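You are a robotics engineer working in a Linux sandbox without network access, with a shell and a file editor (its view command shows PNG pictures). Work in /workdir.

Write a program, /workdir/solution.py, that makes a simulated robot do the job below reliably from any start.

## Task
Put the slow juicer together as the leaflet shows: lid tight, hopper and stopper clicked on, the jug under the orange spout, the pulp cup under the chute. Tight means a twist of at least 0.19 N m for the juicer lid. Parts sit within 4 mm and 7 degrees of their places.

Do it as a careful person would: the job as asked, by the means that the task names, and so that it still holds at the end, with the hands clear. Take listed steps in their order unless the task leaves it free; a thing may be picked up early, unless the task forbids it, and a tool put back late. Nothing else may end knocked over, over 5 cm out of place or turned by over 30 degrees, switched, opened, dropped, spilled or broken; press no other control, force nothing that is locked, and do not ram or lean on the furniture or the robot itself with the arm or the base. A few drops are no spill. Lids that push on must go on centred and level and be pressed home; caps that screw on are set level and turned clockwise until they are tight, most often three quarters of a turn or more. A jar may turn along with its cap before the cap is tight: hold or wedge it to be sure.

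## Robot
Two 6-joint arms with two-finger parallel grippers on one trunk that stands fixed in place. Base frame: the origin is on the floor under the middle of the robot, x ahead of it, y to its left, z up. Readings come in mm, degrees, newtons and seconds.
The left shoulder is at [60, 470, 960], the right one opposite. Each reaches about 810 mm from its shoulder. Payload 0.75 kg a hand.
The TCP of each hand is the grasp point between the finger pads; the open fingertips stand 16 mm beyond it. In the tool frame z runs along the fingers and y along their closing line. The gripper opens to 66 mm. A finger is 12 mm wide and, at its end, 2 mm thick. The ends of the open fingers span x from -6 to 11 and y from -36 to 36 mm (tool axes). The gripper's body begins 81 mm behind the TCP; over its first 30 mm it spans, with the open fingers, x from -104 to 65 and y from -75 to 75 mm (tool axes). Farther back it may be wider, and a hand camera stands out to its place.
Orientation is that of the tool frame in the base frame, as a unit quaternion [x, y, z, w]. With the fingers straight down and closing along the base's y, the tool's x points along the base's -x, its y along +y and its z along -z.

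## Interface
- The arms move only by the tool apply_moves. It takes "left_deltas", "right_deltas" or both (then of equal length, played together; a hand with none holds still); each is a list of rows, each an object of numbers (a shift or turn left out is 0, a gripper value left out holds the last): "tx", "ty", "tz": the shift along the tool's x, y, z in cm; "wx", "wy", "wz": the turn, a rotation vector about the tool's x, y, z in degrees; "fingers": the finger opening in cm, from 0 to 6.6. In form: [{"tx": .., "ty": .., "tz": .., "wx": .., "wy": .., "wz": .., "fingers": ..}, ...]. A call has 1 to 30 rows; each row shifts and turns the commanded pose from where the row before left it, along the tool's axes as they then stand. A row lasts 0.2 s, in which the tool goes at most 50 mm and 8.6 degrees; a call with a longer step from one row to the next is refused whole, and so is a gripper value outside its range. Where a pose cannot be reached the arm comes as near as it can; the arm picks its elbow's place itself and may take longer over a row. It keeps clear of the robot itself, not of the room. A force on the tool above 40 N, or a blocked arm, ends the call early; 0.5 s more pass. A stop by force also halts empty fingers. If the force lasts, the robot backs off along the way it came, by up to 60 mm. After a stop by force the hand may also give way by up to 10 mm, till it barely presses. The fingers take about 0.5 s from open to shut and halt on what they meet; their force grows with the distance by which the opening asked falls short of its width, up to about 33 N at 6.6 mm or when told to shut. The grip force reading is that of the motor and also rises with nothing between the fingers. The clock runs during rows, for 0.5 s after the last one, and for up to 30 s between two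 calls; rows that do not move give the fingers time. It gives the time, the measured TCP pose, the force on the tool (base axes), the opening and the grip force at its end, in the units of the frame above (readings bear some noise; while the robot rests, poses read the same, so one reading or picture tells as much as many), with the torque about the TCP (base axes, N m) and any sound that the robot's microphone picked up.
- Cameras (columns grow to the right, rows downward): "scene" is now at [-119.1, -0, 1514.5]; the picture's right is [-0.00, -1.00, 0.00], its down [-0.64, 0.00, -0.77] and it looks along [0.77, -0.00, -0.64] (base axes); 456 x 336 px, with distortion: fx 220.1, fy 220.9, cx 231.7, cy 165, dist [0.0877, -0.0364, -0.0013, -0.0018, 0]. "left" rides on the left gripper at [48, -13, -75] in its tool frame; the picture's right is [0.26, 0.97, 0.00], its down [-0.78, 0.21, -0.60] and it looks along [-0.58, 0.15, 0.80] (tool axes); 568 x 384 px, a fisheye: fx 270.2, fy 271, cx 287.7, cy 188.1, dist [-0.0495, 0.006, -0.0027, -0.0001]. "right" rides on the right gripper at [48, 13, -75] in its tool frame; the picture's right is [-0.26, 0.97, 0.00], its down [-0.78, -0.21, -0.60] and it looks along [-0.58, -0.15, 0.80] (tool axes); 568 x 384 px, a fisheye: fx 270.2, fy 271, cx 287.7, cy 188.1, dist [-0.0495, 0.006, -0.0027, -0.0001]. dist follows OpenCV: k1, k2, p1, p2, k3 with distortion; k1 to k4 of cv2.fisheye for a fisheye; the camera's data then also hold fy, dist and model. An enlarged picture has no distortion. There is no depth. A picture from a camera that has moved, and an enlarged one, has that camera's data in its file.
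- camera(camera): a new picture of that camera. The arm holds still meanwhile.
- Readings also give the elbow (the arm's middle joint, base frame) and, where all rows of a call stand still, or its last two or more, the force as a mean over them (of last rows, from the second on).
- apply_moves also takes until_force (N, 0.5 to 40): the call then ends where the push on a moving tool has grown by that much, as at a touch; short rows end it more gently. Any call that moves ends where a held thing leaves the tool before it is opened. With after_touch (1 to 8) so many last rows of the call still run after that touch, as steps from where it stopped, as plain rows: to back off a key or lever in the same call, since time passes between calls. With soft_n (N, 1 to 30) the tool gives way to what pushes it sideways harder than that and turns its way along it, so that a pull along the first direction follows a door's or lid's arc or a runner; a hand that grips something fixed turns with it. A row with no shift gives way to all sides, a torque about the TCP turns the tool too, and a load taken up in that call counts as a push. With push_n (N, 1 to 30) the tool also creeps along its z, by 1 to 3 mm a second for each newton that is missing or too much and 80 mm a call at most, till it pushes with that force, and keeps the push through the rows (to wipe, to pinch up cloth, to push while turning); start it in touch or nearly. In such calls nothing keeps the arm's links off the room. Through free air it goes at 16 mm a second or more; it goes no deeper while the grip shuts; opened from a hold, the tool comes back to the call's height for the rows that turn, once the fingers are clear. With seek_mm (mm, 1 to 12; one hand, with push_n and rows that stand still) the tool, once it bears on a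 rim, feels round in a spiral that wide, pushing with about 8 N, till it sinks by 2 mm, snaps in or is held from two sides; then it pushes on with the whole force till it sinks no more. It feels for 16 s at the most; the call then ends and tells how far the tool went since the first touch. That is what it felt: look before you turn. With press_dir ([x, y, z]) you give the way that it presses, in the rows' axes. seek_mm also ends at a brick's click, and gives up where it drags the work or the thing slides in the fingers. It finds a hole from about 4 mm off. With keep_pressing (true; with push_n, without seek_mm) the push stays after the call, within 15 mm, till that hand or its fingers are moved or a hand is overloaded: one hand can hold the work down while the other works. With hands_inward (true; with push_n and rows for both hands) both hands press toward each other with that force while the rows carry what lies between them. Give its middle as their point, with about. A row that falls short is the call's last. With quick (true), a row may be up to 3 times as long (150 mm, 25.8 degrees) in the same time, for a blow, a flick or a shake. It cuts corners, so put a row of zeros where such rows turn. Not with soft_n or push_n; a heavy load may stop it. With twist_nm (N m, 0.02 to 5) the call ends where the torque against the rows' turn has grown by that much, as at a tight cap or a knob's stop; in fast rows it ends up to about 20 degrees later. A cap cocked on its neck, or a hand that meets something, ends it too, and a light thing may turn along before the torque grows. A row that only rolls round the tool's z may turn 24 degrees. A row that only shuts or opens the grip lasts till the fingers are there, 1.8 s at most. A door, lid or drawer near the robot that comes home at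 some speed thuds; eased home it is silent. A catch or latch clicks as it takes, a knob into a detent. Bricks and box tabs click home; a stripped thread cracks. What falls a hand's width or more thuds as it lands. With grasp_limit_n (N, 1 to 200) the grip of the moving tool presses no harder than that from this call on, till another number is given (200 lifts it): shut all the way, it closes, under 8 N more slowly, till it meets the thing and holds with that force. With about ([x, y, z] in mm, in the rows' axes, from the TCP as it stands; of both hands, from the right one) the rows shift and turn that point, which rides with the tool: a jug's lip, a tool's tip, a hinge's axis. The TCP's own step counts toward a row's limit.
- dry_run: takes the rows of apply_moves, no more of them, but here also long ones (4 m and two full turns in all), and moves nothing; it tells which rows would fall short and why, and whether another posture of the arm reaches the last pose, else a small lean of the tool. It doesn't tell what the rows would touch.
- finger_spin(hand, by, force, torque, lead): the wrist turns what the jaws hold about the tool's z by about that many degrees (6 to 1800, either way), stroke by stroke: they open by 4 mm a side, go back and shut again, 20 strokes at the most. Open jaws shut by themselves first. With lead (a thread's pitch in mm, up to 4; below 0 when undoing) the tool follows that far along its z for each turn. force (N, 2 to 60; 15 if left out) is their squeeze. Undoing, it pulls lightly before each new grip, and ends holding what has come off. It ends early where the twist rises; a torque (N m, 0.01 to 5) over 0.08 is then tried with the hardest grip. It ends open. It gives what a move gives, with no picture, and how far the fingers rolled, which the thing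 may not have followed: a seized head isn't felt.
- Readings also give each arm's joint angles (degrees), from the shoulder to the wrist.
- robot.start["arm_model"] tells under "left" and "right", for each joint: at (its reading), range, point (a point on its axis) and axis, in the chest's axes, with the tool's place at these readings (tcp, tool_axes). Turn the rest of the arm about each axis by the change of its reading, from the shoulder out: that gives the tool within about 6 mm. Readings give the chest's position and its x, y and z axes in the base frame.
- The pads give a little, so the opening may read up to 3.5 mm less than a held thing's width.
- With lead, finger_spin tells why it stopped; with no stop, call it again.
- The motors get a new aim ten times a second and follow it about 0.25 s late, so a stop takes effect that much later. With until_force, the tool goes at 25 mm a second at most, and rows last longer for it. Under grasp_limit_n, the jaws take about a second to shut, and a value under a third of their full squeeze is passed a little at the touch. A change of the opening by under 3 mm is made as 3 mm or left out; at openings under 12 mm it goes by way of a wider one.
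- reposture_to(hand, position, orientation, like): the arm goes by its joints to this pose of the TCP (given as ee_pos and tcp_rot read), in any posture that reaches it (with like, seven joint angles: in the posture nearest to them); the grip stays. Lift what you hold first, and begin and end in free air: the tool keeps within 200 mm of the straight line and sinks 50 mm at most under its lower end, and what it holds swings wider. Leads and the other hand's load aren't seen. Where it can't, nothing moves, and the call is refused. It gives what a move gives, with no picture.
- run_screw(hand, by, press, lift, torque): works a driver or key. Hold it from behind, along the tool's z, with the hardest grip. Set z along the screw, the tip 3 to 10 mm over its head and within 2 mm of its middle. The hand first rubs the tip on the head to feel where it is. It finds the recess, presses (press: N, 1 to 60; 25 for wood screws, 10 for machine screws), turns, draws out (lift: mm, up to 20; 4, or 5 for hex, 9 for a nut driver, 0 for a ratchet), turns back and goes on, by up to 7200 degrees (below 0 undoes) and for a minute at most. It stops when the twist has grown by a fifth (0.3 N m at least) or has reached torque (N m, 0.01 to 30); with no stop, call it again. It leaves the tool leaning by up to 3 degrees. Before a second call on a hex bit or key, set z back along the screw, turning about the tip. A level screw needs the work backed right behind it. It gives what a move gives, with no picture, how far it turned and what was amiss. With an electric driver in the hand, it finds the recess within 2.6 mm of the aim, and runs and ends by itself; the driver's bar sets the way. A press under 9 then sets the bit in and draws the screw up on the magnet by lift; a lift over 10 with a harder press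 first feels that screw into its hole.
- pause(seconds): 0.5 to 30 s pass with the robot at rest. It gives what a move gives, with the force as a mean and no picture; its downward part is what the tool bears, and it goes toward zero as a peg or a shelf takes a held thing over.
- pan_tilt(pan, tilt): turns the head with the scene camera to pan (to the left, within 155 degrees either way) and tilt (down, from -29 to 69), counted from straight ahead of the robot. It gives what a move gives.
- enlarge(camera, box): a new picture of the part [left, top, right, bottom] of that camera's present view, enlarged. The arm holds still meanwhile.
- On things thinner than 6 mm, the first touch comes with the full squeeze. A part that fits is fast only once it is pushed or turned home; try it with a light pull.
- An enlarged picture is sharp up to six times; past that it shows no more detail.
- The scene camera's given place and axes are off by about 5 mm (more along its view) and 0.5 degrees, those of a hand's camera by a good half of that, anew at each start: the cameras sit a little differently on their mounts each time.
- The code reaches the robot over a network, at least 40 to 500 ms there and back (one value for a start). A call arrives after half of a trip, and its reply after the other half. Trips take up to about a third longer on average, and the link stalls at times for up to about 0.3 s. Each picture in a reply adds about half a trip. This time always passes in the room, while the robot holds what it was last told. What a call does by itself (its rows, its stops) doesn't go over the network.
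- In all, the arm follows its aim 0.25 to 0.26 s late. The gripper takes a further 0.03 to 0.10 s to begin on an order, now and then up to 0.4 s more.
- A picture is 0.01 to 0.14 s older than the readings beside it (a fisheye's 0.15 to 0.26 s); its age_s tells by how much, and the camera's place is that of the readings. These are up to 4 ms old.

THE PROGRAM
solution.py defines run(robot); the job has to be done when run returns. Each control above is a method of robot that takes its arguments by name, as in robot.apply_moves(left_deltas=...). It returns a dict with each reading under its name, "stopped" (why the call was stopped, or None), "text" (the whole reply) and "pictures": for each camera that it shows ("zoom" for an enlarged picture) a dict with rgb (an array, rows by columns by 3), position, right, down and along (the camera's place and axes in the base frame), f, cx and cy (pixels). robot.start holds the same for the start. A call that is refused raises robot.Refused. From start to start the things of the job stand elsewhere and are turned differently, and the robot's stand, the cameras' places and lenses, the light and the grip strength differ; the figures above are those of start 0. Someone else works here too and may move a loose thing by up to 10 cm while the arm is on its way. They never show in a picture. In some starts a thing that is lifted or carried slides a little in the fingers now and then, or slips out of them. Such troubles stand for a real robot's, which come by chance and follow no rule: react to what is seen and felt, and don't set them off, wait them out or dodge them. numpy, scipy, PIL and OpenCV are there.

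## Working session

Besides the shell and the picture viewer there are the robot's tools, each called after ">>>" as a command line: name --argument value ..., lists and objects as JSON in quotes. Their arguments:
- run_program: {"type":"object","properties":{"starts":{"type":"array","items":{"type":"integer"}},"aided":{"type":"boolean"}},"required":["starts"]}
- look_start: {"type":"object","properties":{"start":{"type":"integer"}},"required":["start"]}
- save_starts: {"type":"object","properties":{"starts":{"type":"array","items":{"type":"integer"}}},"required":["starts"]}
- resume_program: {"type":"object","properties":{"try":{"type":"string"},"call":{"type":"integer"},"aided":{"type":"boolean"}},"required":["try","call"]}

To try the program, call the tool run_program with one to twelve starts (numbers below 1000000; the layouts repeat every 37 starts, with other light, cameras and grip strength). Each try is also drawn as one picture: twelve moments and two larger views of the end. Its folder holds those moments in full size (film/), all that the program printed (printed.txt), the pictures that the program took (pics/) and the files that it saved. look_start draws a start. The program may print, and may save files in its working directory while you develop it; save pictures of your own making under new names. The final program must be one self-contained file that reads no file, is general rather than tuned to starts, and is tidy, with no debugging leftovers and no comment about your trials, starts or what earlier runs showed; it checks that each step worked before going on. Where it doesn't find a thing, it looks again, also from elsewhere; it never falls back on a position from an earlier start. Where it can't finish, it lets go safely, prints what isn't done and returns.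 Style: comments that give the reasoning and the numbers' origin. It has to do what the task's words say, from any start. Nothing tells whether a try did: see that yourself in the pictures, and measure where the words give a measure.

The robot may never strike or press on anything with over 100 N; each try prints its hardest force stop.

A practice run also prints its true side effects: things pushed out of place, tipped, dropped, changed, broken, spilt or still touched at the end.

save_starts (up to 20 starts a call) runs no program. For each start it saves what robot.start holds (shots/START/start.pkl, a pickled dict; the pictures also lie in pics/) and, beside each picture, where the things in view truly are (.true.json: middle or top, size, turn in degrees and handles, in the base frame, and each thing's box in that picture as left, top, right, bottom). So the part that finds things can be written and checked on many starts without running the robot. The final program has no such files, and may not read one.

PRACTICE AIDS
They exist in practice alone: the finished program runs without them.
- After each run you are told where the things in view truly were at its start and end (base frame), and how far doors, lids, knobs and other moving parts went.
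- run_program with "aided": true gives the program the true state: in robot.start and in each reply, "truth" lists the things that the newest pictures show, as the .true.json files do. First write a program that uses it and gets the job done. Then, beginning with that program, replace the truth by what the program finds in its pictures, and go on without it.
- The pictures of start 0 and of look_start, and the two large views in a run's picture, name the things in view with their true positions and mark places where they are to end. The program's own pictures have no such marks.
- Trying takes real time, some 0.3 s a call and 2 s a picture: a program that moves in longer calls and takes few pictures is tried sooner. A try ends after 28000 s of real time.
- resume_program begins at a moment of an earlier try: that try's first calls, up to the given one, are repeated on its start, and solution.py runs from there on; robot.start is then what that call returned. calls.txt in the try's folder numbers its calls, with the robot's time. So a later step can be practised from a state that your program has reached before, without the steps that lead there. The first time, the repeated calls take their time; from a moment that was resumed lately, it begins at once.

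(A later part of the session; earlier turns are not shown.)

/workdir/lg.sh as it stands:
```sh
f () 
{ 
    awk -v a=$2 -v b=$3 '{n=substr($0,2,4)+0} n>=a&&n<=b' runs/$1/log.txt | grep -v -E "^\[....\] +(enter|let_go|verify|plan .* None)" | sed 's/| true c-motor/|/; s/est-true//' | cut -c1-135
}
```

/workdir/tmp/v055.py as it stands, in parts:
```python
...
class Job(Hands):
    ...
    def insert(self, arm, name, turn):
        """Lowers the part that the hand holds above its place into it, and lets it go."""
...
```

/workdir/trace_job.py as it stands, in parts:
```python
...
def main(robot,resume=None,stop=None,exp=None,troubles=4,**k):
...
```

View /workdir/tmp/m.jpg

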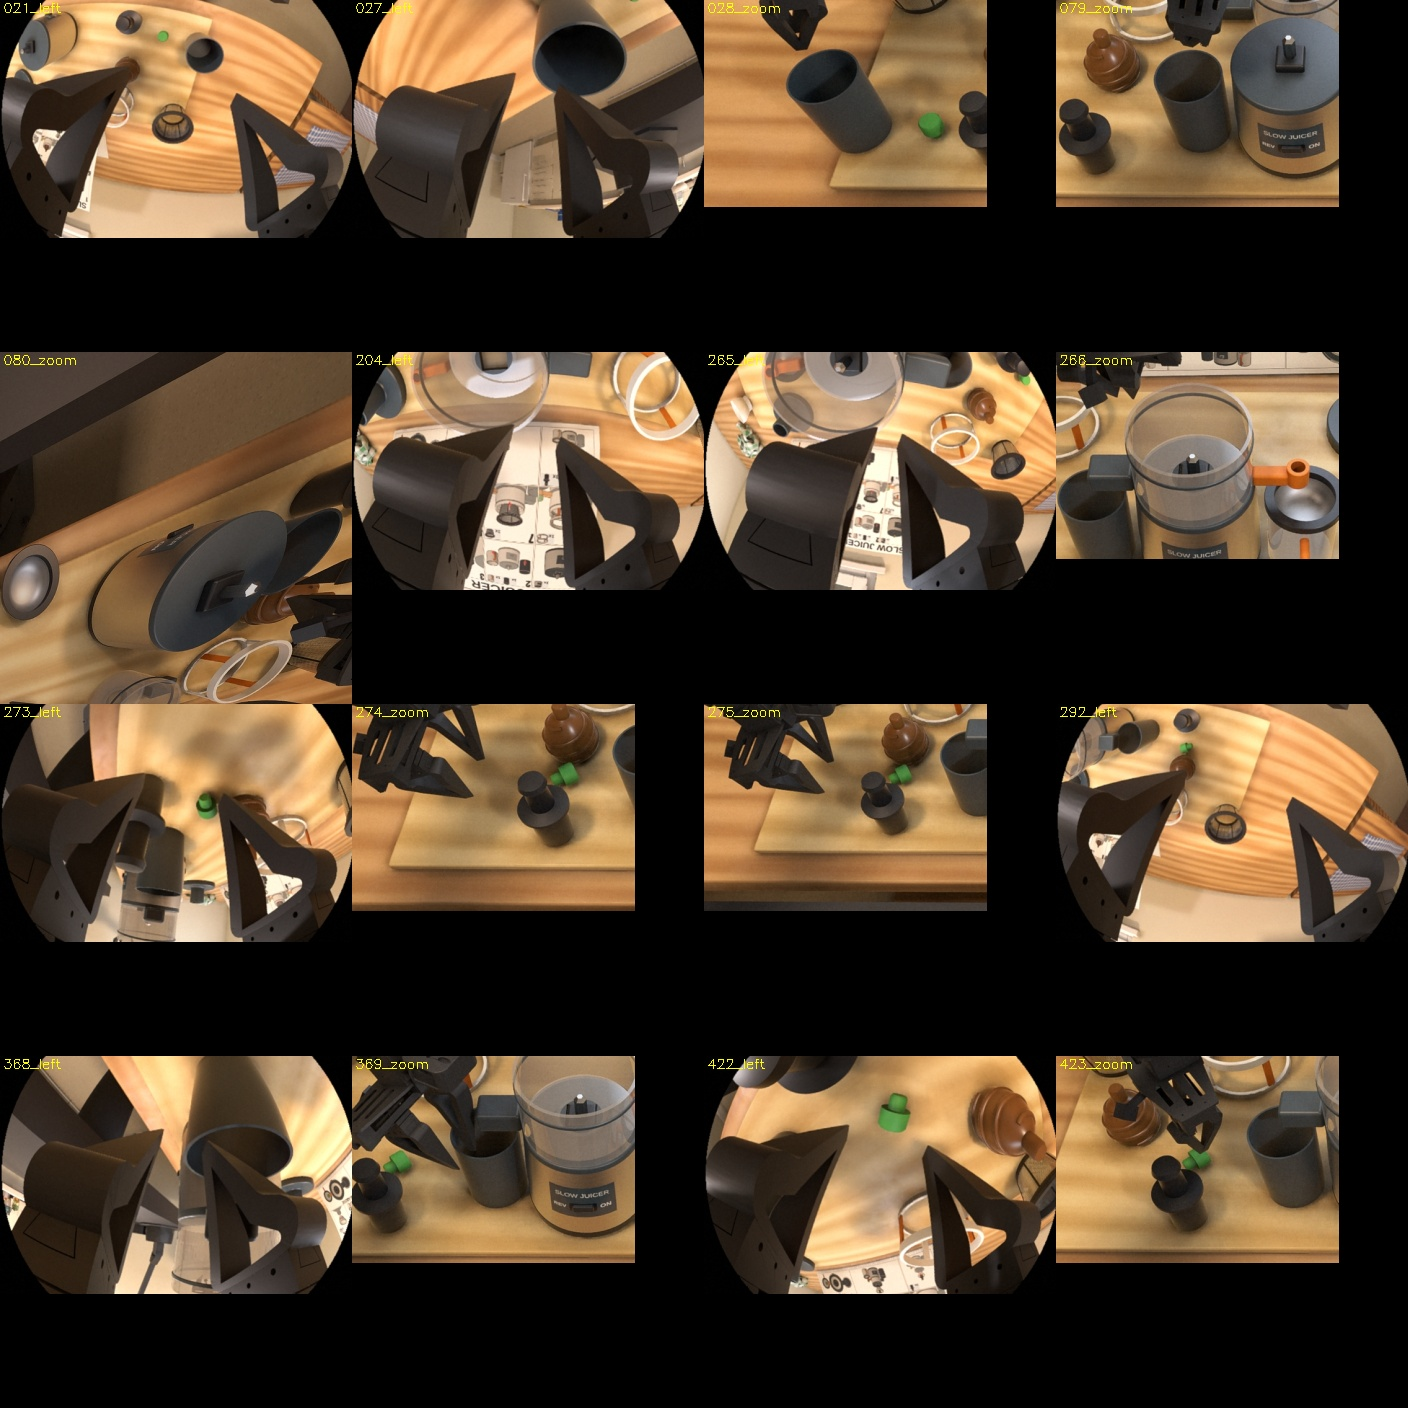

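```bash
cd /workdir && cat > solution.py <<'EOF'
import os, sys
os.environ['OMP_NUM_THREADS']=os.environ['OPENBLAS_NUM_THREADS']='1'
sys.path.insert(0,'/workdir')
from trace_job import *
def run(robot):
    main(robot,troubles=9,stop='cage')
EOF
cat src/e_plan.py
```

```text
from src.d_find import *
# ----------------------------------------------------------------------------
# Planning: clearance, ways through the air, and how to take and set down a part.
# ----------------------------------------------------------------------------

PAD = np.array([2.0, 0, 10])  # the middle of the fingers' contact, in the tool frame
TURNS = np.arange(0, 360, 15)
HOVER = 55  # from this far off a part is looked at before the fingers go round it


def hand_points(opening):
    """Points on the hand: dense at the fingertips, sparser farther up."""
    fingers = [np.vstack([P[P[:, 2] > -20], Q[Q[:, 2] <= -20]]) + (0, s * opening / 2, 0)
               for s in FINGERS for P, Q in [(FINGERS[s].skin(4), FINGERS[s].skin(10))]]
    return np.vstack([HAND.skin(18), *fingers])


def strain(q):
    """How awkward a posture is. Joints near their ends leave no room to correct.

    A stretched elbow jerks, and near straight its friction reads as a force that stops the arm in free air.
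    """
    over = np.maximum(np.array([-140, -50, 50, -40, 35, -140]) - q, 0) + np.maximum(q - [140, 65, 140, 40, 105, 140], 0)
    straight = np.maximum(27 - q[..., 2], 0)
    return np.sum((over / [15, 10, 16, 45, 15, 18]) ** 2, -1) + (q[..., 3] / 70) ** 2 + (straight / 3) ** 2


def trespass(holds, side, border):
    """The cost of each hold for the hand's reaching over the line y = border from the left (1) or the right (-1)."""
    return (np.maximum(side * (border - apply(holds, HAND.skin(18))[..., 1]), 0).max(-1) / 8) ** 2


@dataclass
class Transfer:
    """One way to take a part and set it down."""

    arm: Arm
    grasp: np.ndarray   # the tool in the part's frame
    turn: float         # by how much the part ends turned about its axis from the goal's pose
    cost: float


class Planner:
    def __init__(self, arms, things):
        self.arms, self.things = arms, things
        self.lost = {}  # where each thing was that has gone missing since the last survey
        self.failed = []  # the arms and tool poses with which a part could not be taken

    def hazes(self):
        return [(HAZE, pose(p=place * [1, 1, 0])) for name, place in self.lost.items() if not self.things[name].known]

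    def obstacles(self, arm, skip=()):
        out = [(b.shape, b.pose) for b in self.things.values()
               if b.known and b.name not in skip and not (arm.held and arm.held in (b, b.parent))]
        for other in self.arms:
            if other is not arm:
                out += [(HAND, other.pose), (other.limbs(), np.eye(4))]
                out += [(finger.shape, finger.pose) for finger in other.fingers.values()]
        return out + [(LEAFLET, self.things["board"].pose), (BEAM, np.eye(4))] + self.hazes()

    def room(self, P, obstacles, most=25):
        """The least distance of each set of points (sets, n, 3) from the table and the obstacles, up to `most`."""
        flat = P.reshape(-1, 3)
        least = np.minimum(flat[:, 2] - self.things["board"].pose[2, 3], most)
        columns = np.ascontiguousarray(flat.T)
        low, high = columns.min(1), columns.max(1)
        for shape, M in obstacles:
            middle, half = apply(M, shape.middle), np.abs(M[:3, :3]) @ (shape.box[1] - shape.middle) + most
            if np.all((middle + half > low) & (middle - half < high)):
                k = np.nonzero(np.all(np.abs(columns - middle[:, None]) < half[:, None], 0))[0]
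                if len(k):
                    least[k] = np.minimum(least[k], shape.dist(apply(inv(M), flat[k])))
        return least.reshape(P.shape[:-1]).min(-1)

    def clearance(self, arm, q, points, obstacles):
        """The same for the forearm and for points that ride on the tool, at each of a stack of readings."""
        frames = arm.frames(q)
        forearm = apply(frames[2], np.linspace(0, arm.links[1], 8)[:, None] * UP)
        return np.minimum(self.room(apply(arm.true(q), points), obstacles), self.room(forearm, obstacles, 70) - 45)

    @staticmethod
    def carried(arm):
        """Points on the hand and on what it holds, in the tool frame."""
        load = [apply(arm.held.relative, arm.held.shape.skin(9))] if arm.held else []
        return np.vstack([hand_points(arm.opening), *load])

    def route(self, arm, goal):
        """A way to the readings `goal`: up, across and down, as low as keeps 25 mm from everything."""
        points, obstacles = self.carried(arm), self.obstacles(arm)
        ends = self.clearance(arm, np.array([arm.q, goal]), points, obstacles)
        if ends[1] < 5: LOG('   ROUTE END', ends)
        if ends[1] < -2:
            raise Trouble(f"there is no room for the {arm.side} hand")

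        def raised(q, mm, veer):
            H = arm.true(q)
            straight, fine = arm.reading_for(shifted(H, mm * UP))
            swing = np.degrees(mm / max(norm(H[:2, 3] - arm.shoulder[:2]), 250))
            q = straight if fine and straight[2] > 30 else q + [0, -swing, 0, 0, swing, 0]
            return np.clip(q + [veer * swing, 0, 0, 0, 0, 0], arm.LOW, arm.HIGH)

        @functools.cache
        def ascent(end, mm):
            """Two corners on the way up from one end. It veers aside if that keeps it farther from things."""
            ways = [np.array([raised((arm.q, goal)[end], mm * k / 4, veer) for k in (1, 2, 3, 4)])
                    for veer in (0, 0.2, -0.2)]
            free = [self.clearance(arm, way, points, obstacles).min() for way in ways]
            return list(ways[np.argmax(np.add(free, [2, 0, 0]))][1::2])

        best, lifts = None, (0, 30, 60, 100, 150, 210, 290)
        for a, b in sorted(itertools.product(lifts, lifts), key=sum):
            if best and best[0] < 0.25 * (a + b):
                break
            corners = [arm.q, *ascent(0, a), *ascent(1, b)[::-1], goal]
            q = np.vstack([np.linspace(u, v, int(stride(arm.tool(u), arm.tool(v)) / 18) + 2)[1:]
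                           for u, v in zip(corners, corners[1:])])
            if np.min(arm.links[:2] @ np.sin(np.radians([q[:, 1], q[:, 1] + q[:, 2]]))) < 120:
                continue  # with the wrist over the shoulder the arm would swing round
            place = arm.tool(np.vstack([arm.q, q]))[:, :3, 3]
            gone = np.cumsum(norm(np.diff(place, axis=0)))
            wanted, least = (np.minimum(np.minimum(first + rate * gone, last + rate * (gone[-1] - gone)), most)
                             for (first, last), rate, most in ((ends, 0.2, 25), (np.minimum(ends, ends / 2), 0.04, 12)))
            free = self.clearance(arm, q, points, obstacles)
            cost = 0.25 * (a + b) + 12 * np.maximum(wanted - free, 0).max()
            if np.all(free > least - 2) and (best is None or cost < best[0]):
                best = cost, corners[1:]
        if best is None:
            raise Trouble(f"no free way for the {arm.side} hand")
        return best[1]

    @staticmethod
    def holds(part):
        """Tool poses in the part's frame (variant, turn round its axis), and what speaks against each variant.

        The fingers close across the wall or the axis; the hand may pitch about that line. Pitched forward, its
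        camera looks in under the part and the arm reaches farther. A part that stands on its head is taken from
        its foot's end, and 5 mm nearer to that, so that the fingertips stay off the ground.
        """
        pitches = range(-70, 71, 10) if part.radius else [*range(-100, 101, 10), *range(120, 241, 15)]
        variants = [(side, pitch) for side in ((1, -1) if part.radius else (1,)) for pitch in pitches]
        poses = [pose(p=(0, side * part.radius, part.height - 5 * (pitch > 100))) @ hinge(0, -side * part.taper)
                 @ hinge(1, 180 - pitch) @ pose(p=-PAD) for side, pitch in variants]
        awkward = [min((pitch - 20) / 30, 4) ** 2 for _, pitch in variants]
        return spin(TURNS) @ np.array(poses)[:, None], np.array(awkward)

    @staticmethod
    def way_in(name, M):
        """A part is come at along its axis, but from above if it lies and is taken round its middle."""
        return M[:3, 2] if lean(M) < 40 or PARTS[name].radius else UP

    def transfer(self, arm, name, start, goal, seated, wish=None, bound=60):
        """The best way for this arm to bring a part from one pose to another; None if all cost more than `bound`.

        A round part may be turned freely on the way. `wish` gives a further cost of each hold at the goal.
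        """
        part, shape = PARTS[name], SHAPES[name]
        holds, awkward = self.holds(part)
        (drop, lead), others = (part.drop, part.lead) if seated else (0, 0), self.obstacles(arm, skip=[name])
        readings, costs = [], []
        for M, rises in ((start, (0, 12, 30, HOVER)), (goal, np.linspace(drop, max(lead + 30, 45), 4))):
            poses = np.array([shifted(M @ holds, r * self.way_in(name, M)) for r in rises])
            (q, fine), cramped = arm.reading_for(poses, 1.5), ~arm.reading_for(poses, 5)[1].all(0)
            readings.append(q)
            costs.append(np.where(fine.all(0), (strain(q[0]) + strain(q[-1])) / 2 + 4 * cramped, np.inf))
        for H in [H for other, H in self.failed if other is arm]:  # better not the very same hold again
            change = start @ holds - H
            apart = norm(change[..., :3, 3]) ** 2 / 30 ** 2 + np.sum(change[..., :3, :3] ** 2, (-1, -2)) / 0.4 ** 2
            costs[0] = costs[0] + 6 * np.exp(-apart)
        if seated and name == "auger":  # it must be free to turn by 30 degrees either way
            low = np.where(fine[0], strain(q[0]), np.inf)
            costs[1] = (costs[1] + np.max([np.roll(low, k, 1) for k in range(-2, 3)], 0)) / 2
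        keyed = np.where(wrap(TURNS[None] - TURNS[:, None], part.period or 1) == 0, 0, np.inf)
        total = awkward[:, None, None] + costs[0][:, :, None] + costs[1][:, None, :] + keyed
        if wish:
            total += wish(holds)[:, None, :]
        total += (np.abs(readings[0][0][:, :, None, 5] - readings[1][0][:, None, :, 5]) / 150) ** 2
        hands = hand_points(min(part.width + 24, 66)), hand_points(part.width + 10)

        @functools.cache
        def tightness(end, variant, turn):
            """The cost of want of room at one end."""
            if shape.dist(apply(holds[variant, turn], hands[0])).min() < 2:
                return np.inf
            q = readings[end][:, variant, turn]
            free = self.clearance(arm, q, hands[end], others)
            if not (end and seated):  # the fingertips come near the ground in any case; the housing must stay farther
                free[0] = 2 * min(free[0], self.clearance(arm, q[:1], HAND.skin(18), others)[0] - 4)
            free = free.min()
            if free > 0.5:
                way_out = np.array([shifted(arm.true(q[-1]), mm * UP) for mm in (30, 60, 90, 120)])
                free = min(free, self.room(apply(way_out, hands[end]), others).min() - 4)
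            if end and seated:  # there the neighbours are near by design, and the hand is guided by the part
                return np.inf if free < 0.5 else 0 if drop else (max(10 - free, 0) / 4) ** 2
            return np.inf if free < 0.5 else (max(20 - free, 0) / 5) ** 2

        best = None
        for k in np.argsort(total, axis=None):
            variant, a, b = np.unravel_index(k, total.shape)
            cost = total[variant, a, b]
            if cost >= bound:
                break
            if cost + tightness(0, variant, a) < bound:
                cost += tightness(0, variant, a) + tightness(1, variant, b)
                if cost < bound:
                    best, bound = Transfer(arm, holds[variant, a], TURNS[b] - TURNS[a], cost), cost
        return best

    def best(self, arms, *job, bound=60):
        """The cheapest transfer by any of these arms, or None."""
        ways = [self.transfer(arm, *job, bound=bound) for arm in arms]
        return min(filter(None, ways), key=lambda way: way.cost, default=None)

    def spots(self, name, arms, keep_free, lying):
        """Free places on the board for a part, as poses; roomy ones that these arms reach with ease come first."""
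        board, size = self.things["board"], SHAPES[name].reach if lying else np.abs(SHAPES[name].box[:, :2]).max()
        xs, ys = (board.shape.box[:, k] + [size + 8, -size - 7] for k in (0, 1))
        places = apply(board.pose, grid(xs, ys, 25) + board.shape.box[1] * UP)
        taken = [(b.shape, b.pose) for b in self.things.values() if b.known and b.name not in ("board", name)]
        P = np.vstack([apply(M, shape.skin(12)) for shape, M in taken + keep_free + self.hazes()])
        room = norm(places[:, None, :2] - P[:, :2]).min(1) - size
        far = sum(np.maximum(norm(places[:, :2] - arm.shoulder[:2]) - 480, 0) ** 2 / 150 for arm in arms)
        way = norm(places - self.things[name].pose[:3, 3])
        order = np.argsort(far + 0.2 * way - 4 * np.minimum(room, 45))
        return [pose(p=places[k]) for k in order if room[k] > 14 and way[k] > 50]

    def stroke(self, arm):
        """The best way for this arm to turn the lid: its cost, the hold, and the turns between which it can swing."""
        lid, (holds, _) = self.things["lid"].pose, self.holds(PARTS["lid"])
        points, others, best = hand_points(66), self.obstacles(arm, skip=["lid"]), (np.inf, None, None)
        for hold in holds[10:17]:  # pitched by 0 to 60 degrees
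            q, fine = arm.reading_for(lid @ hold, 4)
            fine &= arm.reading_for(shifted(lid @ hold, 40 * UP), 2)[1]
            cost = np.where(fine & (self.clearance(arm, q, points, others) > 6), strain(q), np.inf)
            for first, count in itertools.product(range(len(TURNS)), range(3, 8)):
                k = (first - np.arange(count + 1)) % len(TURNS)
                if np.abs(np.diff(q[k], axis=0)).max() < 40:
                    option = cost[k].max() + 30 / count, hold[first], TURNS[count]
                    best = min(best, option, key=lambda o: o[0])
        return best
```

>>> run_program --starts '[52,51,130,55]' --aided true

```text
start 52: the program ran to its end; ended at 535 s after 334 calls; force stops 0; side effects: none; picture: runs/056_start52/film.png
truly, at the start (base frame, mm): juice jug middle [302.0, -310.0, 803.0], turned 1.0 degrees; froth sieve middle [295.0, -101.0, 772.0], turned -103.0 degrees; pulp cup middle [359.0, 453.0, 807.0], turned 41.0 degrees; juicer bowl middle [554.0, 69.0, 796.0], turned -90.0 degrees; wiper cage middle [554.0, 265.0, 788.0], turned -90.0 degrees; juicer strainer middle [570.0, 437.0, 791.0], turned 99.0 degrees; juicer auger middle [452.0, 295.0, 794.0], turned -176.0 degrees; juicer pusher middle [328.0, 292.0, 807.0], turned -90.0 degrees; spout stopper middle [353.0, 367.0, 771.0], turned 34.0 degrees; juicer lid middle [554.0, -145.0, 794.0], turned -90.0 degrees; juicer hopper middle [509.0, -345.0, 778.0], turned 146.0 degrees; juicer motor middle [371.0, 70.0, 838.0], turned -90.0 degrees; long bamboo board middle [456.0, 70.0, 751.0], turned -90.0 degrees
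truly, at the end (base frame, mm): juice jug middle [355.0, -43.0, 803.0], turned -93.0 degrees; froth sieve middle [371.0, -43.0, 844.0], turned -106.0 degrees; pulp cup middle [370.0, 180.0, 807.0], turned 13.0 degrees; juicer bowl middle [370.0, 64.0, 921.0], turned -92.0 degrees; wiper cage middle [554.0, 265.0, 788.0], turned -90.0 degrees; juicer strainer middle [570.0, 438.0, 791.0], turned 99.0 degrees; juicer auger middle [452.0, 295.0, 794.0], turned -176.0 degrees; juicer pusher middle [328.0, 292.0, 807.0], turned -90.0 degrees; spout stopper middle [366.0, -34.0, 906.0], turned 92.0 degrees; juicer lid middle [554.0, -145.0, 794.0], turned -90.0 degrees; juicer hopper middle [509.0, -345.0, 778.0], turned 146.0 degrees

start 51: the program ran to its end; ended at 688 s after 446 calls; force stops 0; side effects: none; picture: runs/056_start51/film.png
truly, at the start (base frame, mm): juice jug middle [351.0, -249.0, 803.0], turned -75.0 degrees; froth sieve middle [396.0, -96.0, 772.0], turned -131.0 degrees; pulp cup middle [364.0, 412.0, 807.0], turned 66.0 degrees; juicer bowl middle [604.0, 69.0, 796.0], turned -90.0 degrees; wiper cage middle [604.0, 265.0, 788.0], turned -90.0 degrees; juicer strainer middle [635.0, 406.0, 791.0], turned 99.0 degrees; juicer auger middle [498.0, 356.0, 794.0], turned 177.0 degrees; juicer pusher middle [391.0, 310.0, 807.0], turned -133.0 degrees; spout stopper middle [471.0, 441.0, 771.0], turned -59.0 degrees; juicer lid middle [578.0, -155.0, 794.0], turned 67.0 degrees; juicer hopper middle [531.0, -360.0, 776.0], turned 14.0 degrees; juicer motor middle [421.0, 70.0, 838.0], turned -90.0 degrees; long bamboo board middle [506.0, 70.0, 751.0], turned -90.0 degrees
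truly, at the end (base frame, mm): juice jug middle [405.0, -43.0, 803.0], turned -88.0 degrees; froth sieve middle [421.0, -42.0, 844.0], turned -126.0 degrees; pulp cup middle [422.0, 180.0, 807.0], turned 41.0 degrees; juicer bowl middle [420.0, 64.0, 921.0], turned -92.0 degrees; wiper cage middle [604.0, 265.0, 788.0], turned -90.0 degrees; juicer strainer middle [635.0, 406.0, 791.0], turned 99.0 degrees; juicer auger middle [498.0, 356.0, 794.0], turned 177.0 degrees; juicer pusher middle [391.0, 310.0, 807.0], turned -133.0 degrees; spout stopper middle [417.0, -34.0, 906.0], turned 29.0 degrees; juicer lid middle [578.0, -155.0, 794.0], turned 67.0 degrees; juicer hopper middle [531.0, -360.0, 776.0], turned 14.0 degrees
Trying again: the cup is not where it was.

start 130: the program ran to its end; ended at 1276 s after 522 calls; force stops 1, the hardest at 40 N; side effects: none; picture: runs/056_start130/film.png
truly, at the start (base frame, mm): juice jug middle [348.0, -361.0, 803.0], turned 0.0 degrees; froth sieve middle [418.0, -229.0, 772.0], turned -121.0 degrees; pulp cup middle [403.0, 404.0, 801.0], turned -106.0 degrees; juicer bowl middle [554.0, -31.0, 796.0], turned -90.0 degrees; wiper cage middle [554.0, 165.0, 788.0], turned -90.0 degrees; juicer strainer middle [535.0, 301.0, 791.0], turned 95.0 degrees; juicer auger middle [426.0, 192.0, 794.0], turned -90.0 degrees; juicer pusher middle [311.0, 212.0, 807.0], turned 124.0 degrees; spout stopper middle [642.0, 271.0, 756.0], turned -153.0 degrees; juicer lid middle [554.0, -245.0, 794.0], turned -90.0 degrees; juicer hopper middle [529.0, -459.0, 776.0], turned 82.0 degrees; juicer motor middle [371.0, -30.0, 838.0], turned -90.0 degrees; long bamboo board middle [456.0, -30.0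, 751.0], turned -90.0 degrees
truly, at the end (base frame, mm): juice jug middle [354.0, -143.0, 803.0], turned -90.0 degrees; froth sieve middle [370.0, -142.0, 844.0], turned -105.0 degrees; pulp cup middle [371.0, 81.0, 807.0], turned -155.0 degrees; juicer bowl middle [370.0, -36.0, 921.0], turned -92.0 degrees; wiper cage middle [554.0, 165.0, 788.0], turned -90.0 degrees; juicer strainer middle [498.0, 34.0, 791.0], turned 64.0 degrees; juicer auger middle [426.0, 192.0, 794.0], turned -90.0 degrees; juicer pusher middle [311.0, 212.0, 807.0], turned 124.0 degrees; spout stopper middle [367.0, -135.0, 906.0], turned -168.0 degrees; juicer lid middle [554.0, -245.0, 794.0], turned -90.0 degrees; juicer hopper middle [529.0, -459.0, 776.0], turned 83.0 degrees
Trying again: the stopper is not where it was.
Trying again: the left hand cannot reach.
Trying again: there is no way to bring the stopper to its place.

start 55: the program ran to its end; ended at 665 s after 353 calls; force stops 0; side effects: none; picture: runs/056_start55/film.png
truly, at the start (base frame, mm): juice jug middle [308.0, -322.0, 803.0], turned -56.0 degrees; froth sieve middle [349.0, -188.0, 772.0], turned 89.0 degrees; pulp cup middle [328.0, 396.0, 807.0], turned 17.0 degrees; juicer bowl middle [554.0, 19.0, 796.0], turned -90.0 degrees; wiper cage middle [554.0, 215.0, 788.0], turned -90.0 degrees; juicer strainer middle [550.0, 455.0, 785.0], turned -69.0 degrees; juicer auger middle [426.0, 242.0, 794.0], turned -90.0 degrees; juicer pusher middle [294.0, 257.0, 807.0], turned 104.0 degrees; spout stopper middle [457.0, 321.0, 771.0], turned 17.0 degrees; juicer lid middle [554.0, -195.0, 794.0], turned -90.0 degrees; juicer hopper middle [586.0, -351.0, 782.0], turned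 -149.0 degrees; juicer motor middle [371.0, 20.0, 838.0], turned -90.0 degrees; long bamboo board middle [456.0, 20.0, 751.0], turned -90.0 degrees
truly, at the end (base frame, mm): juice jug middle [354.0, -94.0, 803.0], turned -88.0 degrees; froth sieve middle [370.0, -93.0, 844.0], turned 106.0 degrees; pulp cup middle [371.0, 130.0, 807.0], turned 6.0 degrees; juicer bowl middle [371.0, 15.0, 921.0], turned -92.0 degrees; wiper cage middle [554.0, 216.0, 788.0], turned -90.0 degrees; juicer strainer middle [550.0, 455.0, 785.0], turned -70.0 degrees; juicer auger middle [426.0, 243.0, 794.0], turned -90.0 degrees; juicer pusher middle [294.0, 257.0, 807.0], turned 104.0 degrees; spout stopper middle [367.0, -84.0, 906.0], turned 14.0 degrees; juicer lid middle [554.0, -194.0, 794.0], turned -90.0 degrees; juicer hopper middle [586.0, -350.0, 782.0], turned -149.0 degrees
```

```bash
cd /workdir && . ./lg.sh; grep -n -E "FIT stopper|PRINT|force on|CUT|stopped" runs/056_start130/log.txt | cut -c1-200 | head -20; f 056_start130 215 440 | grep -v -E "^\[....\]    (board|motor|cup|jug|sieve|bowl|cage|lid|hopper|pusher|auger|strainer):" | head -110
```

```text
99:[ 259] == FIT stopper bias [ 0.2  0.3  0.6  0.  -0.3  0.2] [-0.   0.8  0.1 -0.1 -0.1 -0.2] t 494.5 cpu 74 12:09:50
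106:[ 263] PRINT Trying again: the stopper is not where it was.
109:[ 268] == FIT stopper bias [ 0.1  0.1  0.6  0.1 -0.3  0.3] [-0.   0.8  0.1 -0.1 -0.1 -0.2] t 544.8 cpu 102 12:10:43
116:[ 275] PRINT Trying again: the left hand cannot reach.
119:[ 280] == FIT stopper bias [-0.1  0.2  0.7  0.1 -0.5  0.1] [-0.   0.8  0.1 -0.1 -0.1 -0.2] t 603.6 cpu 177 12:12:31
158:[ 357] PRINT Trying again: there is no way to bring the stopper to its place.
160:[ 357] == FIT stopper bias [ 0.1  0.2  0.4  0.1 -0.3  0. ] [-0.   0.8  0.1 -0.1 -0.1 -0.2] t 857.8 cpu 321 12:18:11
213:[ 508]     >> apply_moves stopped in row 11 (right hand): the force on the tool passed its limit at 4 ['heard: snap']
[ 215]    look bowl bowl:  [0.  7.1 0.7] lean 2.0/2 yaw 2.6/2 foot 787.5/784.0 sup 0.73
[ 216] insert right bowl 0 
[ 219]    look bowl off [-0.3 -4.4 57.9] lean 1.3 yaw -0 sup 0.71/0.79 | [ 0. -9.] foot 937.0 tilt 1
[ 223]     look bowl off [ 1.4  1.4 49.7] lean 0.5 yaw 0 sup 0.71/0.77 | [ 1. -5.] foot 931.0 tilt 1
[ 231]     look bowl off [ 1.3  0.5 50.5] lean 0.3 yaw 0 sup 0.70/0.77 | [ 1. -5.] foot 932.0 tilt 0
[ 238]     look bowl off [ 1.3  1.1 50. ] lean 0.3 yaw -1 sup 0.71/0.77 | [ 1. -5.] foot 931.0 tilt 0
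[ 248]    lowered to -1.0 of 0.0 F [2.4 1.9 4.9]
[ 252]    look bowl off [-0.5 -0.6  0.8] lean 0.8 yaw 0 sup 0.78/0.71 | [ 0. -7.] foot 882.0 tilt 1
[ 257]     look bowl off [ 0.  -0.6 -0.1] lean 0.2 yaw 0 sup 0.81/0.71 | [ 0. -6.] foot 882.0 tilt 0
[ 259] == FIT stopper bias [ 0.2  0.3  0.6  0.  -0.3  0.2] [-0.   0.8  0.1 -0.1 -0.1 -0.2] t 494.5 cpu 74 12:09:50
[ 259] shift stopper 
[ 259]  pick left stopper [ 0.  0. 31.] 
[ 263]      look stopper stopper:  [-3.4  5.7  2.6] lean 0.0/63 yaw -0.0/-63 foot 744.6/738.0 sup 0.51
[ 263]      refind stopper True
[ 263]    !! Trouble('the stopper is not where it was')
[ 263] PRINT Trying again: the stopper is not where it was.
[ 263] recover 
[ 268] == FIT stopper bias [ 0.1  0.1  0.6  0.1 -0.3  0.3] [-0.   0.8  0.1 -0.1 -0.1 -0.2] t 544.8 cpu 102 12:10:43
[ 268] shift stopper 
[ 268]  pick left stopper [-9.  0. 26.] 
[ 272]      look stopper stopper:  [-0.5  8.   0.2] lean 64.8/63 yaw 0.7/-63 foot 750.2/738.0 sup 0.91
[ 275]      look stopper stopper:  [-0.5  8.2 -0.1] lean 66.0/63 yaw 1.0/-63 foot 750.2/738.0 sup 0.87
[ 275]    !! Trouble('the left hand cannot reach')
[ 275] PRINT Trying again: the left hand cannot reach.
[ 275] recover 
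[ 280] == FIT stopper bias [-0.1  0.2  0.7  0.1 -0.5  0.1] [-0.   0.8  0.1 -0.1 -0.1 -0.2] t 603.6 cpu 177 12:12:31
[ 280] shift stopper 
[ 280] shift strainer 
[ 280]  pick left strainer [-14.  48.  76.] 
[ 284]      look strainer strainer:  [-1.4  7.7  0.1] lean 0.1/0 yaw 0.0/-175 foot 757.1/757.0 sup 0.93
[ 287]      look strainer strainer:  [-1.4  7.7  0.1] lean 0.1/0 yaw 0.0/-175 foot 757.1/757.0 sup 0.91
[ 289]     held gap 8.6 grip 27.2 F [ 4.7 -2.2  0.6] q [-18.4  35.1  93.9  15.6  32.8 -47.2]
[ 292]     look strainer strainer:  [-1.4  7.8  0.2] lean 4.1/4 yaw -0.3/-177 foot 789.3/784.0 sup 0.92
[ 292]  set_down left [499.  39. 757.] 
[ 295]     look strainer strainer:  [0.9 6.9 0.4] lean 0.7/1 yaw -30.4/154 foot 789.4/789.0 sup 0.92
[ 297]     lowered to 0.7 of 0 F [ 1.4 -0.3  3.9]
[ 302]     look strainer strainer:  [-0.   6.4 -0.2] lean 0.1/0 yaw -29.6/154 foot 756.8/757.0 sup 0.95
[ 304] shift stopper 
[ 304]  pick left stopper [-10.   0.  23.] 
[ 308]      look stopper stopper:  [-0.3  8.1  0.4] lean 64.3/63 yaw 0.5/-63 foot 750.3/738.0 sup 0.85
[ 311]      look stopper stopper:  [ 0.2  8.3 -0.1] lean 64.2/63 yaw 0.7/-63 foot 749.8/738.0 sup 0.94
[ 314]     held gap 21.8 grip 28.0 F [-5.9  3.1 -1.2] q [-20.3  61.9  59.3  10.3  31.9 -31.9]
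[ 317]     look stopper stopper:  [-1.2  7.5 -0.8] lean 65.0/64 yaw 0.2/-61 foot 788.3/776.0 sup 0.70
[ 317]  set_down left [451. 332. 769.] 
[ 320]     look stopper stopper:  [-1.6  6.6 -0.7] lean 88.0/88 yaw -1.2/-6 foot 796.8/783.0 sup 0.76
[ 322]     lowered to -0.0 of 0 F [ 2.4 -0.3  4.2]
[ 327]     look stopper stopper:  [-1.7  7.  -0.7] lean 88.7/90 yaw -0.2/1 foot 768.0/755.0 sup 0.93
[ 329] shift stopper 
[ 329]  pick left stopper [-6.  0. 29.] 
[ 333]      look stopper stopper:  [-2.   7.  -0.4] lean 92.0/90 yaw 1.7/1 foot 769.1/755.0 sup 0.96
[ 336]      look stopper stopper:  [-2.   7.  -0.4] lean 91.8/90 yaw 1.5/1 foot 769.0/755.0 sup 0.90
[ 340]     held gap 21.4 grip 28.3 F [10.2 -2.7 -0.1] q [-13.1  72.8  42.8 -13.8 102.6 -13.2]
[ 343]     look stopper stopper:  [-2.1  7.  -0.1] lean 90.6/89 yaw 1.8/-1 foot 803.1/789.0 sup 0.75
[ 343]  set_down left [331. 146. 757.] 
[ 347]     look stopper stopper:  [-1.5  5.4 -0. ] lean 0.9/1 yaw 15.4/-64 foot 789.0/789.0 sup 0.78
[ 349]     lowered to 0.3 of 0 F [-3.6  7.5  6.5]
[ 354]     look stopper stopper:  [-0.3  5.6 -0.5] lean 0.1/0 yaw 15.0/-65 foot 756.5/757.0 sup 0.91
[ 357] PRINT Trying again: there is no way to bring the stopper to its place.
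[ 357] recover 
[ 357] == FIT stopper bias [ 0.1  0.2  0.4  0.1 -0.3  0. ] [-0.   0.8  0.1 -0.1 -0.1 -0.2] t 857.8 cpu 321 12:18:11
[ 357] shift stopper 
[ 357]  pick left stopper [-6.  0. 29.] 
[ 362]      look stopper stopper:  [ 0.3  5.8 -0.8] lean 0.1/0 yaw 15.0/-65 foot 756.2/757.0 sup 0.92
[ 365]      look stopper stopper:  [ 0.2  5.9 -0.6] lean 0.1/0 yaw 15.0/-65 foot 756.4/757.0 sup 0.93
[ 367]     held gap 21.4 grip 28.0 F [ 1.5 -5.9  0. ] q [ -72.5   46.9  100.2   64.    53.1 -138.9]
[ 370]     look stopper stopper:  [ 0.6  6.8 -0.4] lean 1.3/1 yaw 14.9/-65 foot 795.6/796.0 sup 0.79
[ 370]  set_down left [355. 246. 757.] 
[ 374]     look stopper stopper:  [-1.7  6.1  0.5] lean 0.3/1 yaw -135.2/146 foot 788.5/788.0 sup 0.80
[ 376]     lowered to 0.9 of 0 F [-10.1   3.5   7.2]
[ 381]     look stopper stopper:  [-1.7  5.6 -0.3] lean 0.0/0 yaw -135.0/146 foot 756.7/757.0 sup 0.90
[ 383] shift stopper 
[ 383]  pick left stopper [-2.  0. 31.] 
[ 387]      look stopper stopper:  [-1.6  5.8 -0.4] lean 0.1/0 yaw -135.0/146 foot 756.6/757.0 sup 0.92
[ 390]      look stopper stopper:  [-1.7  5.7 -0.5] lean 0.0/0 yaw -135.0/146 foot 756.5/757.0 sup 0.86
[ 392]     held gap 21.4 grip 28.3 F [-0.2 -0.2  0.2] q [-27.   37.8 101.1 -28.7  47.4 126.5]
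[ 395]     look stopper stopper:  [-1.8  6.1  0. ] lean 1.4/1 yaw -135.1/146 foot 795.0/795.0 sup 0.88
[ 395]  set_down left [306. 146. 757.] 
[ 399]     look stopper stopper:  [-1.7  5.2  0.4] lean 0.4/1 yaw 14.9/-64 foot 785.4/785.0 sup 0.73
[ 401]     lowered to 0.6 of 0 F [ 1.3 -3.1  7.5]
[ 406]     look stopper stopper:  [-1.   5.4 -0.4] lean 0.0/0 yaw 14.9/-64 foot 756.6/757.0 sup 0.88
[ 409]   plan stopper right cost 14.3 turn 0 pad [ 0.  0. 21.] lean 30
[ 409] shift stopper 10.3 
[ 409] pick right stopper [-3. -2. 31.] 
[ 414]     look stopper stopper:  [-0.5  5.6 -0.5] lean 0.1/0 yaw 14.9/-64 foot 756.5/757.0 sup 0.91
[ 417]     look stopper stopper:  [-0.5  5.7 -0.5] lean 0.2/0 yaw 15.0/-64 foot 756.5/757.0 sup 0.92
[ 421]    held gap 21.8 grip 27.6 F [0.3 0.1 1.3] q [ 72.8  69.7  41.3 -21.3  42.   39.7]
[ 425]    look stopper stopper:  [ 0.7  6.6 -0.4] lean 1.8/1 yaw 15.0/-63 foot 830.6/831.0 sup 0.83
[ 426] steady_bowl 
[ 430]     look stopper off [ 2.7 -0.9 39.4] lean 0.9 yaw -1 sup 0.84/0.83 | [   3. -105.] foot 932.0 tilt 0
[ 433]     look stopper off [ 2.7 -0.9 39.5] lean 0.9 yaw -0 sup 0.79/0.85 | [   2. -105.] foot 932.0 tilt 0
[ 437]    held gap 3.3 grip 28.2 F [ 1.6 -0.7 -0.2] q [-57.7  34.4  70.3  15.4  46.7 -36.9]
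[ 437] insert right stopper 0 
[ 440]    look stopper off [ 4.1  0.1 40. ] lean 0.4 yaw 0 sup 0.78/0.81 | [   2. -105.] foot 932.0 tilt 1
```

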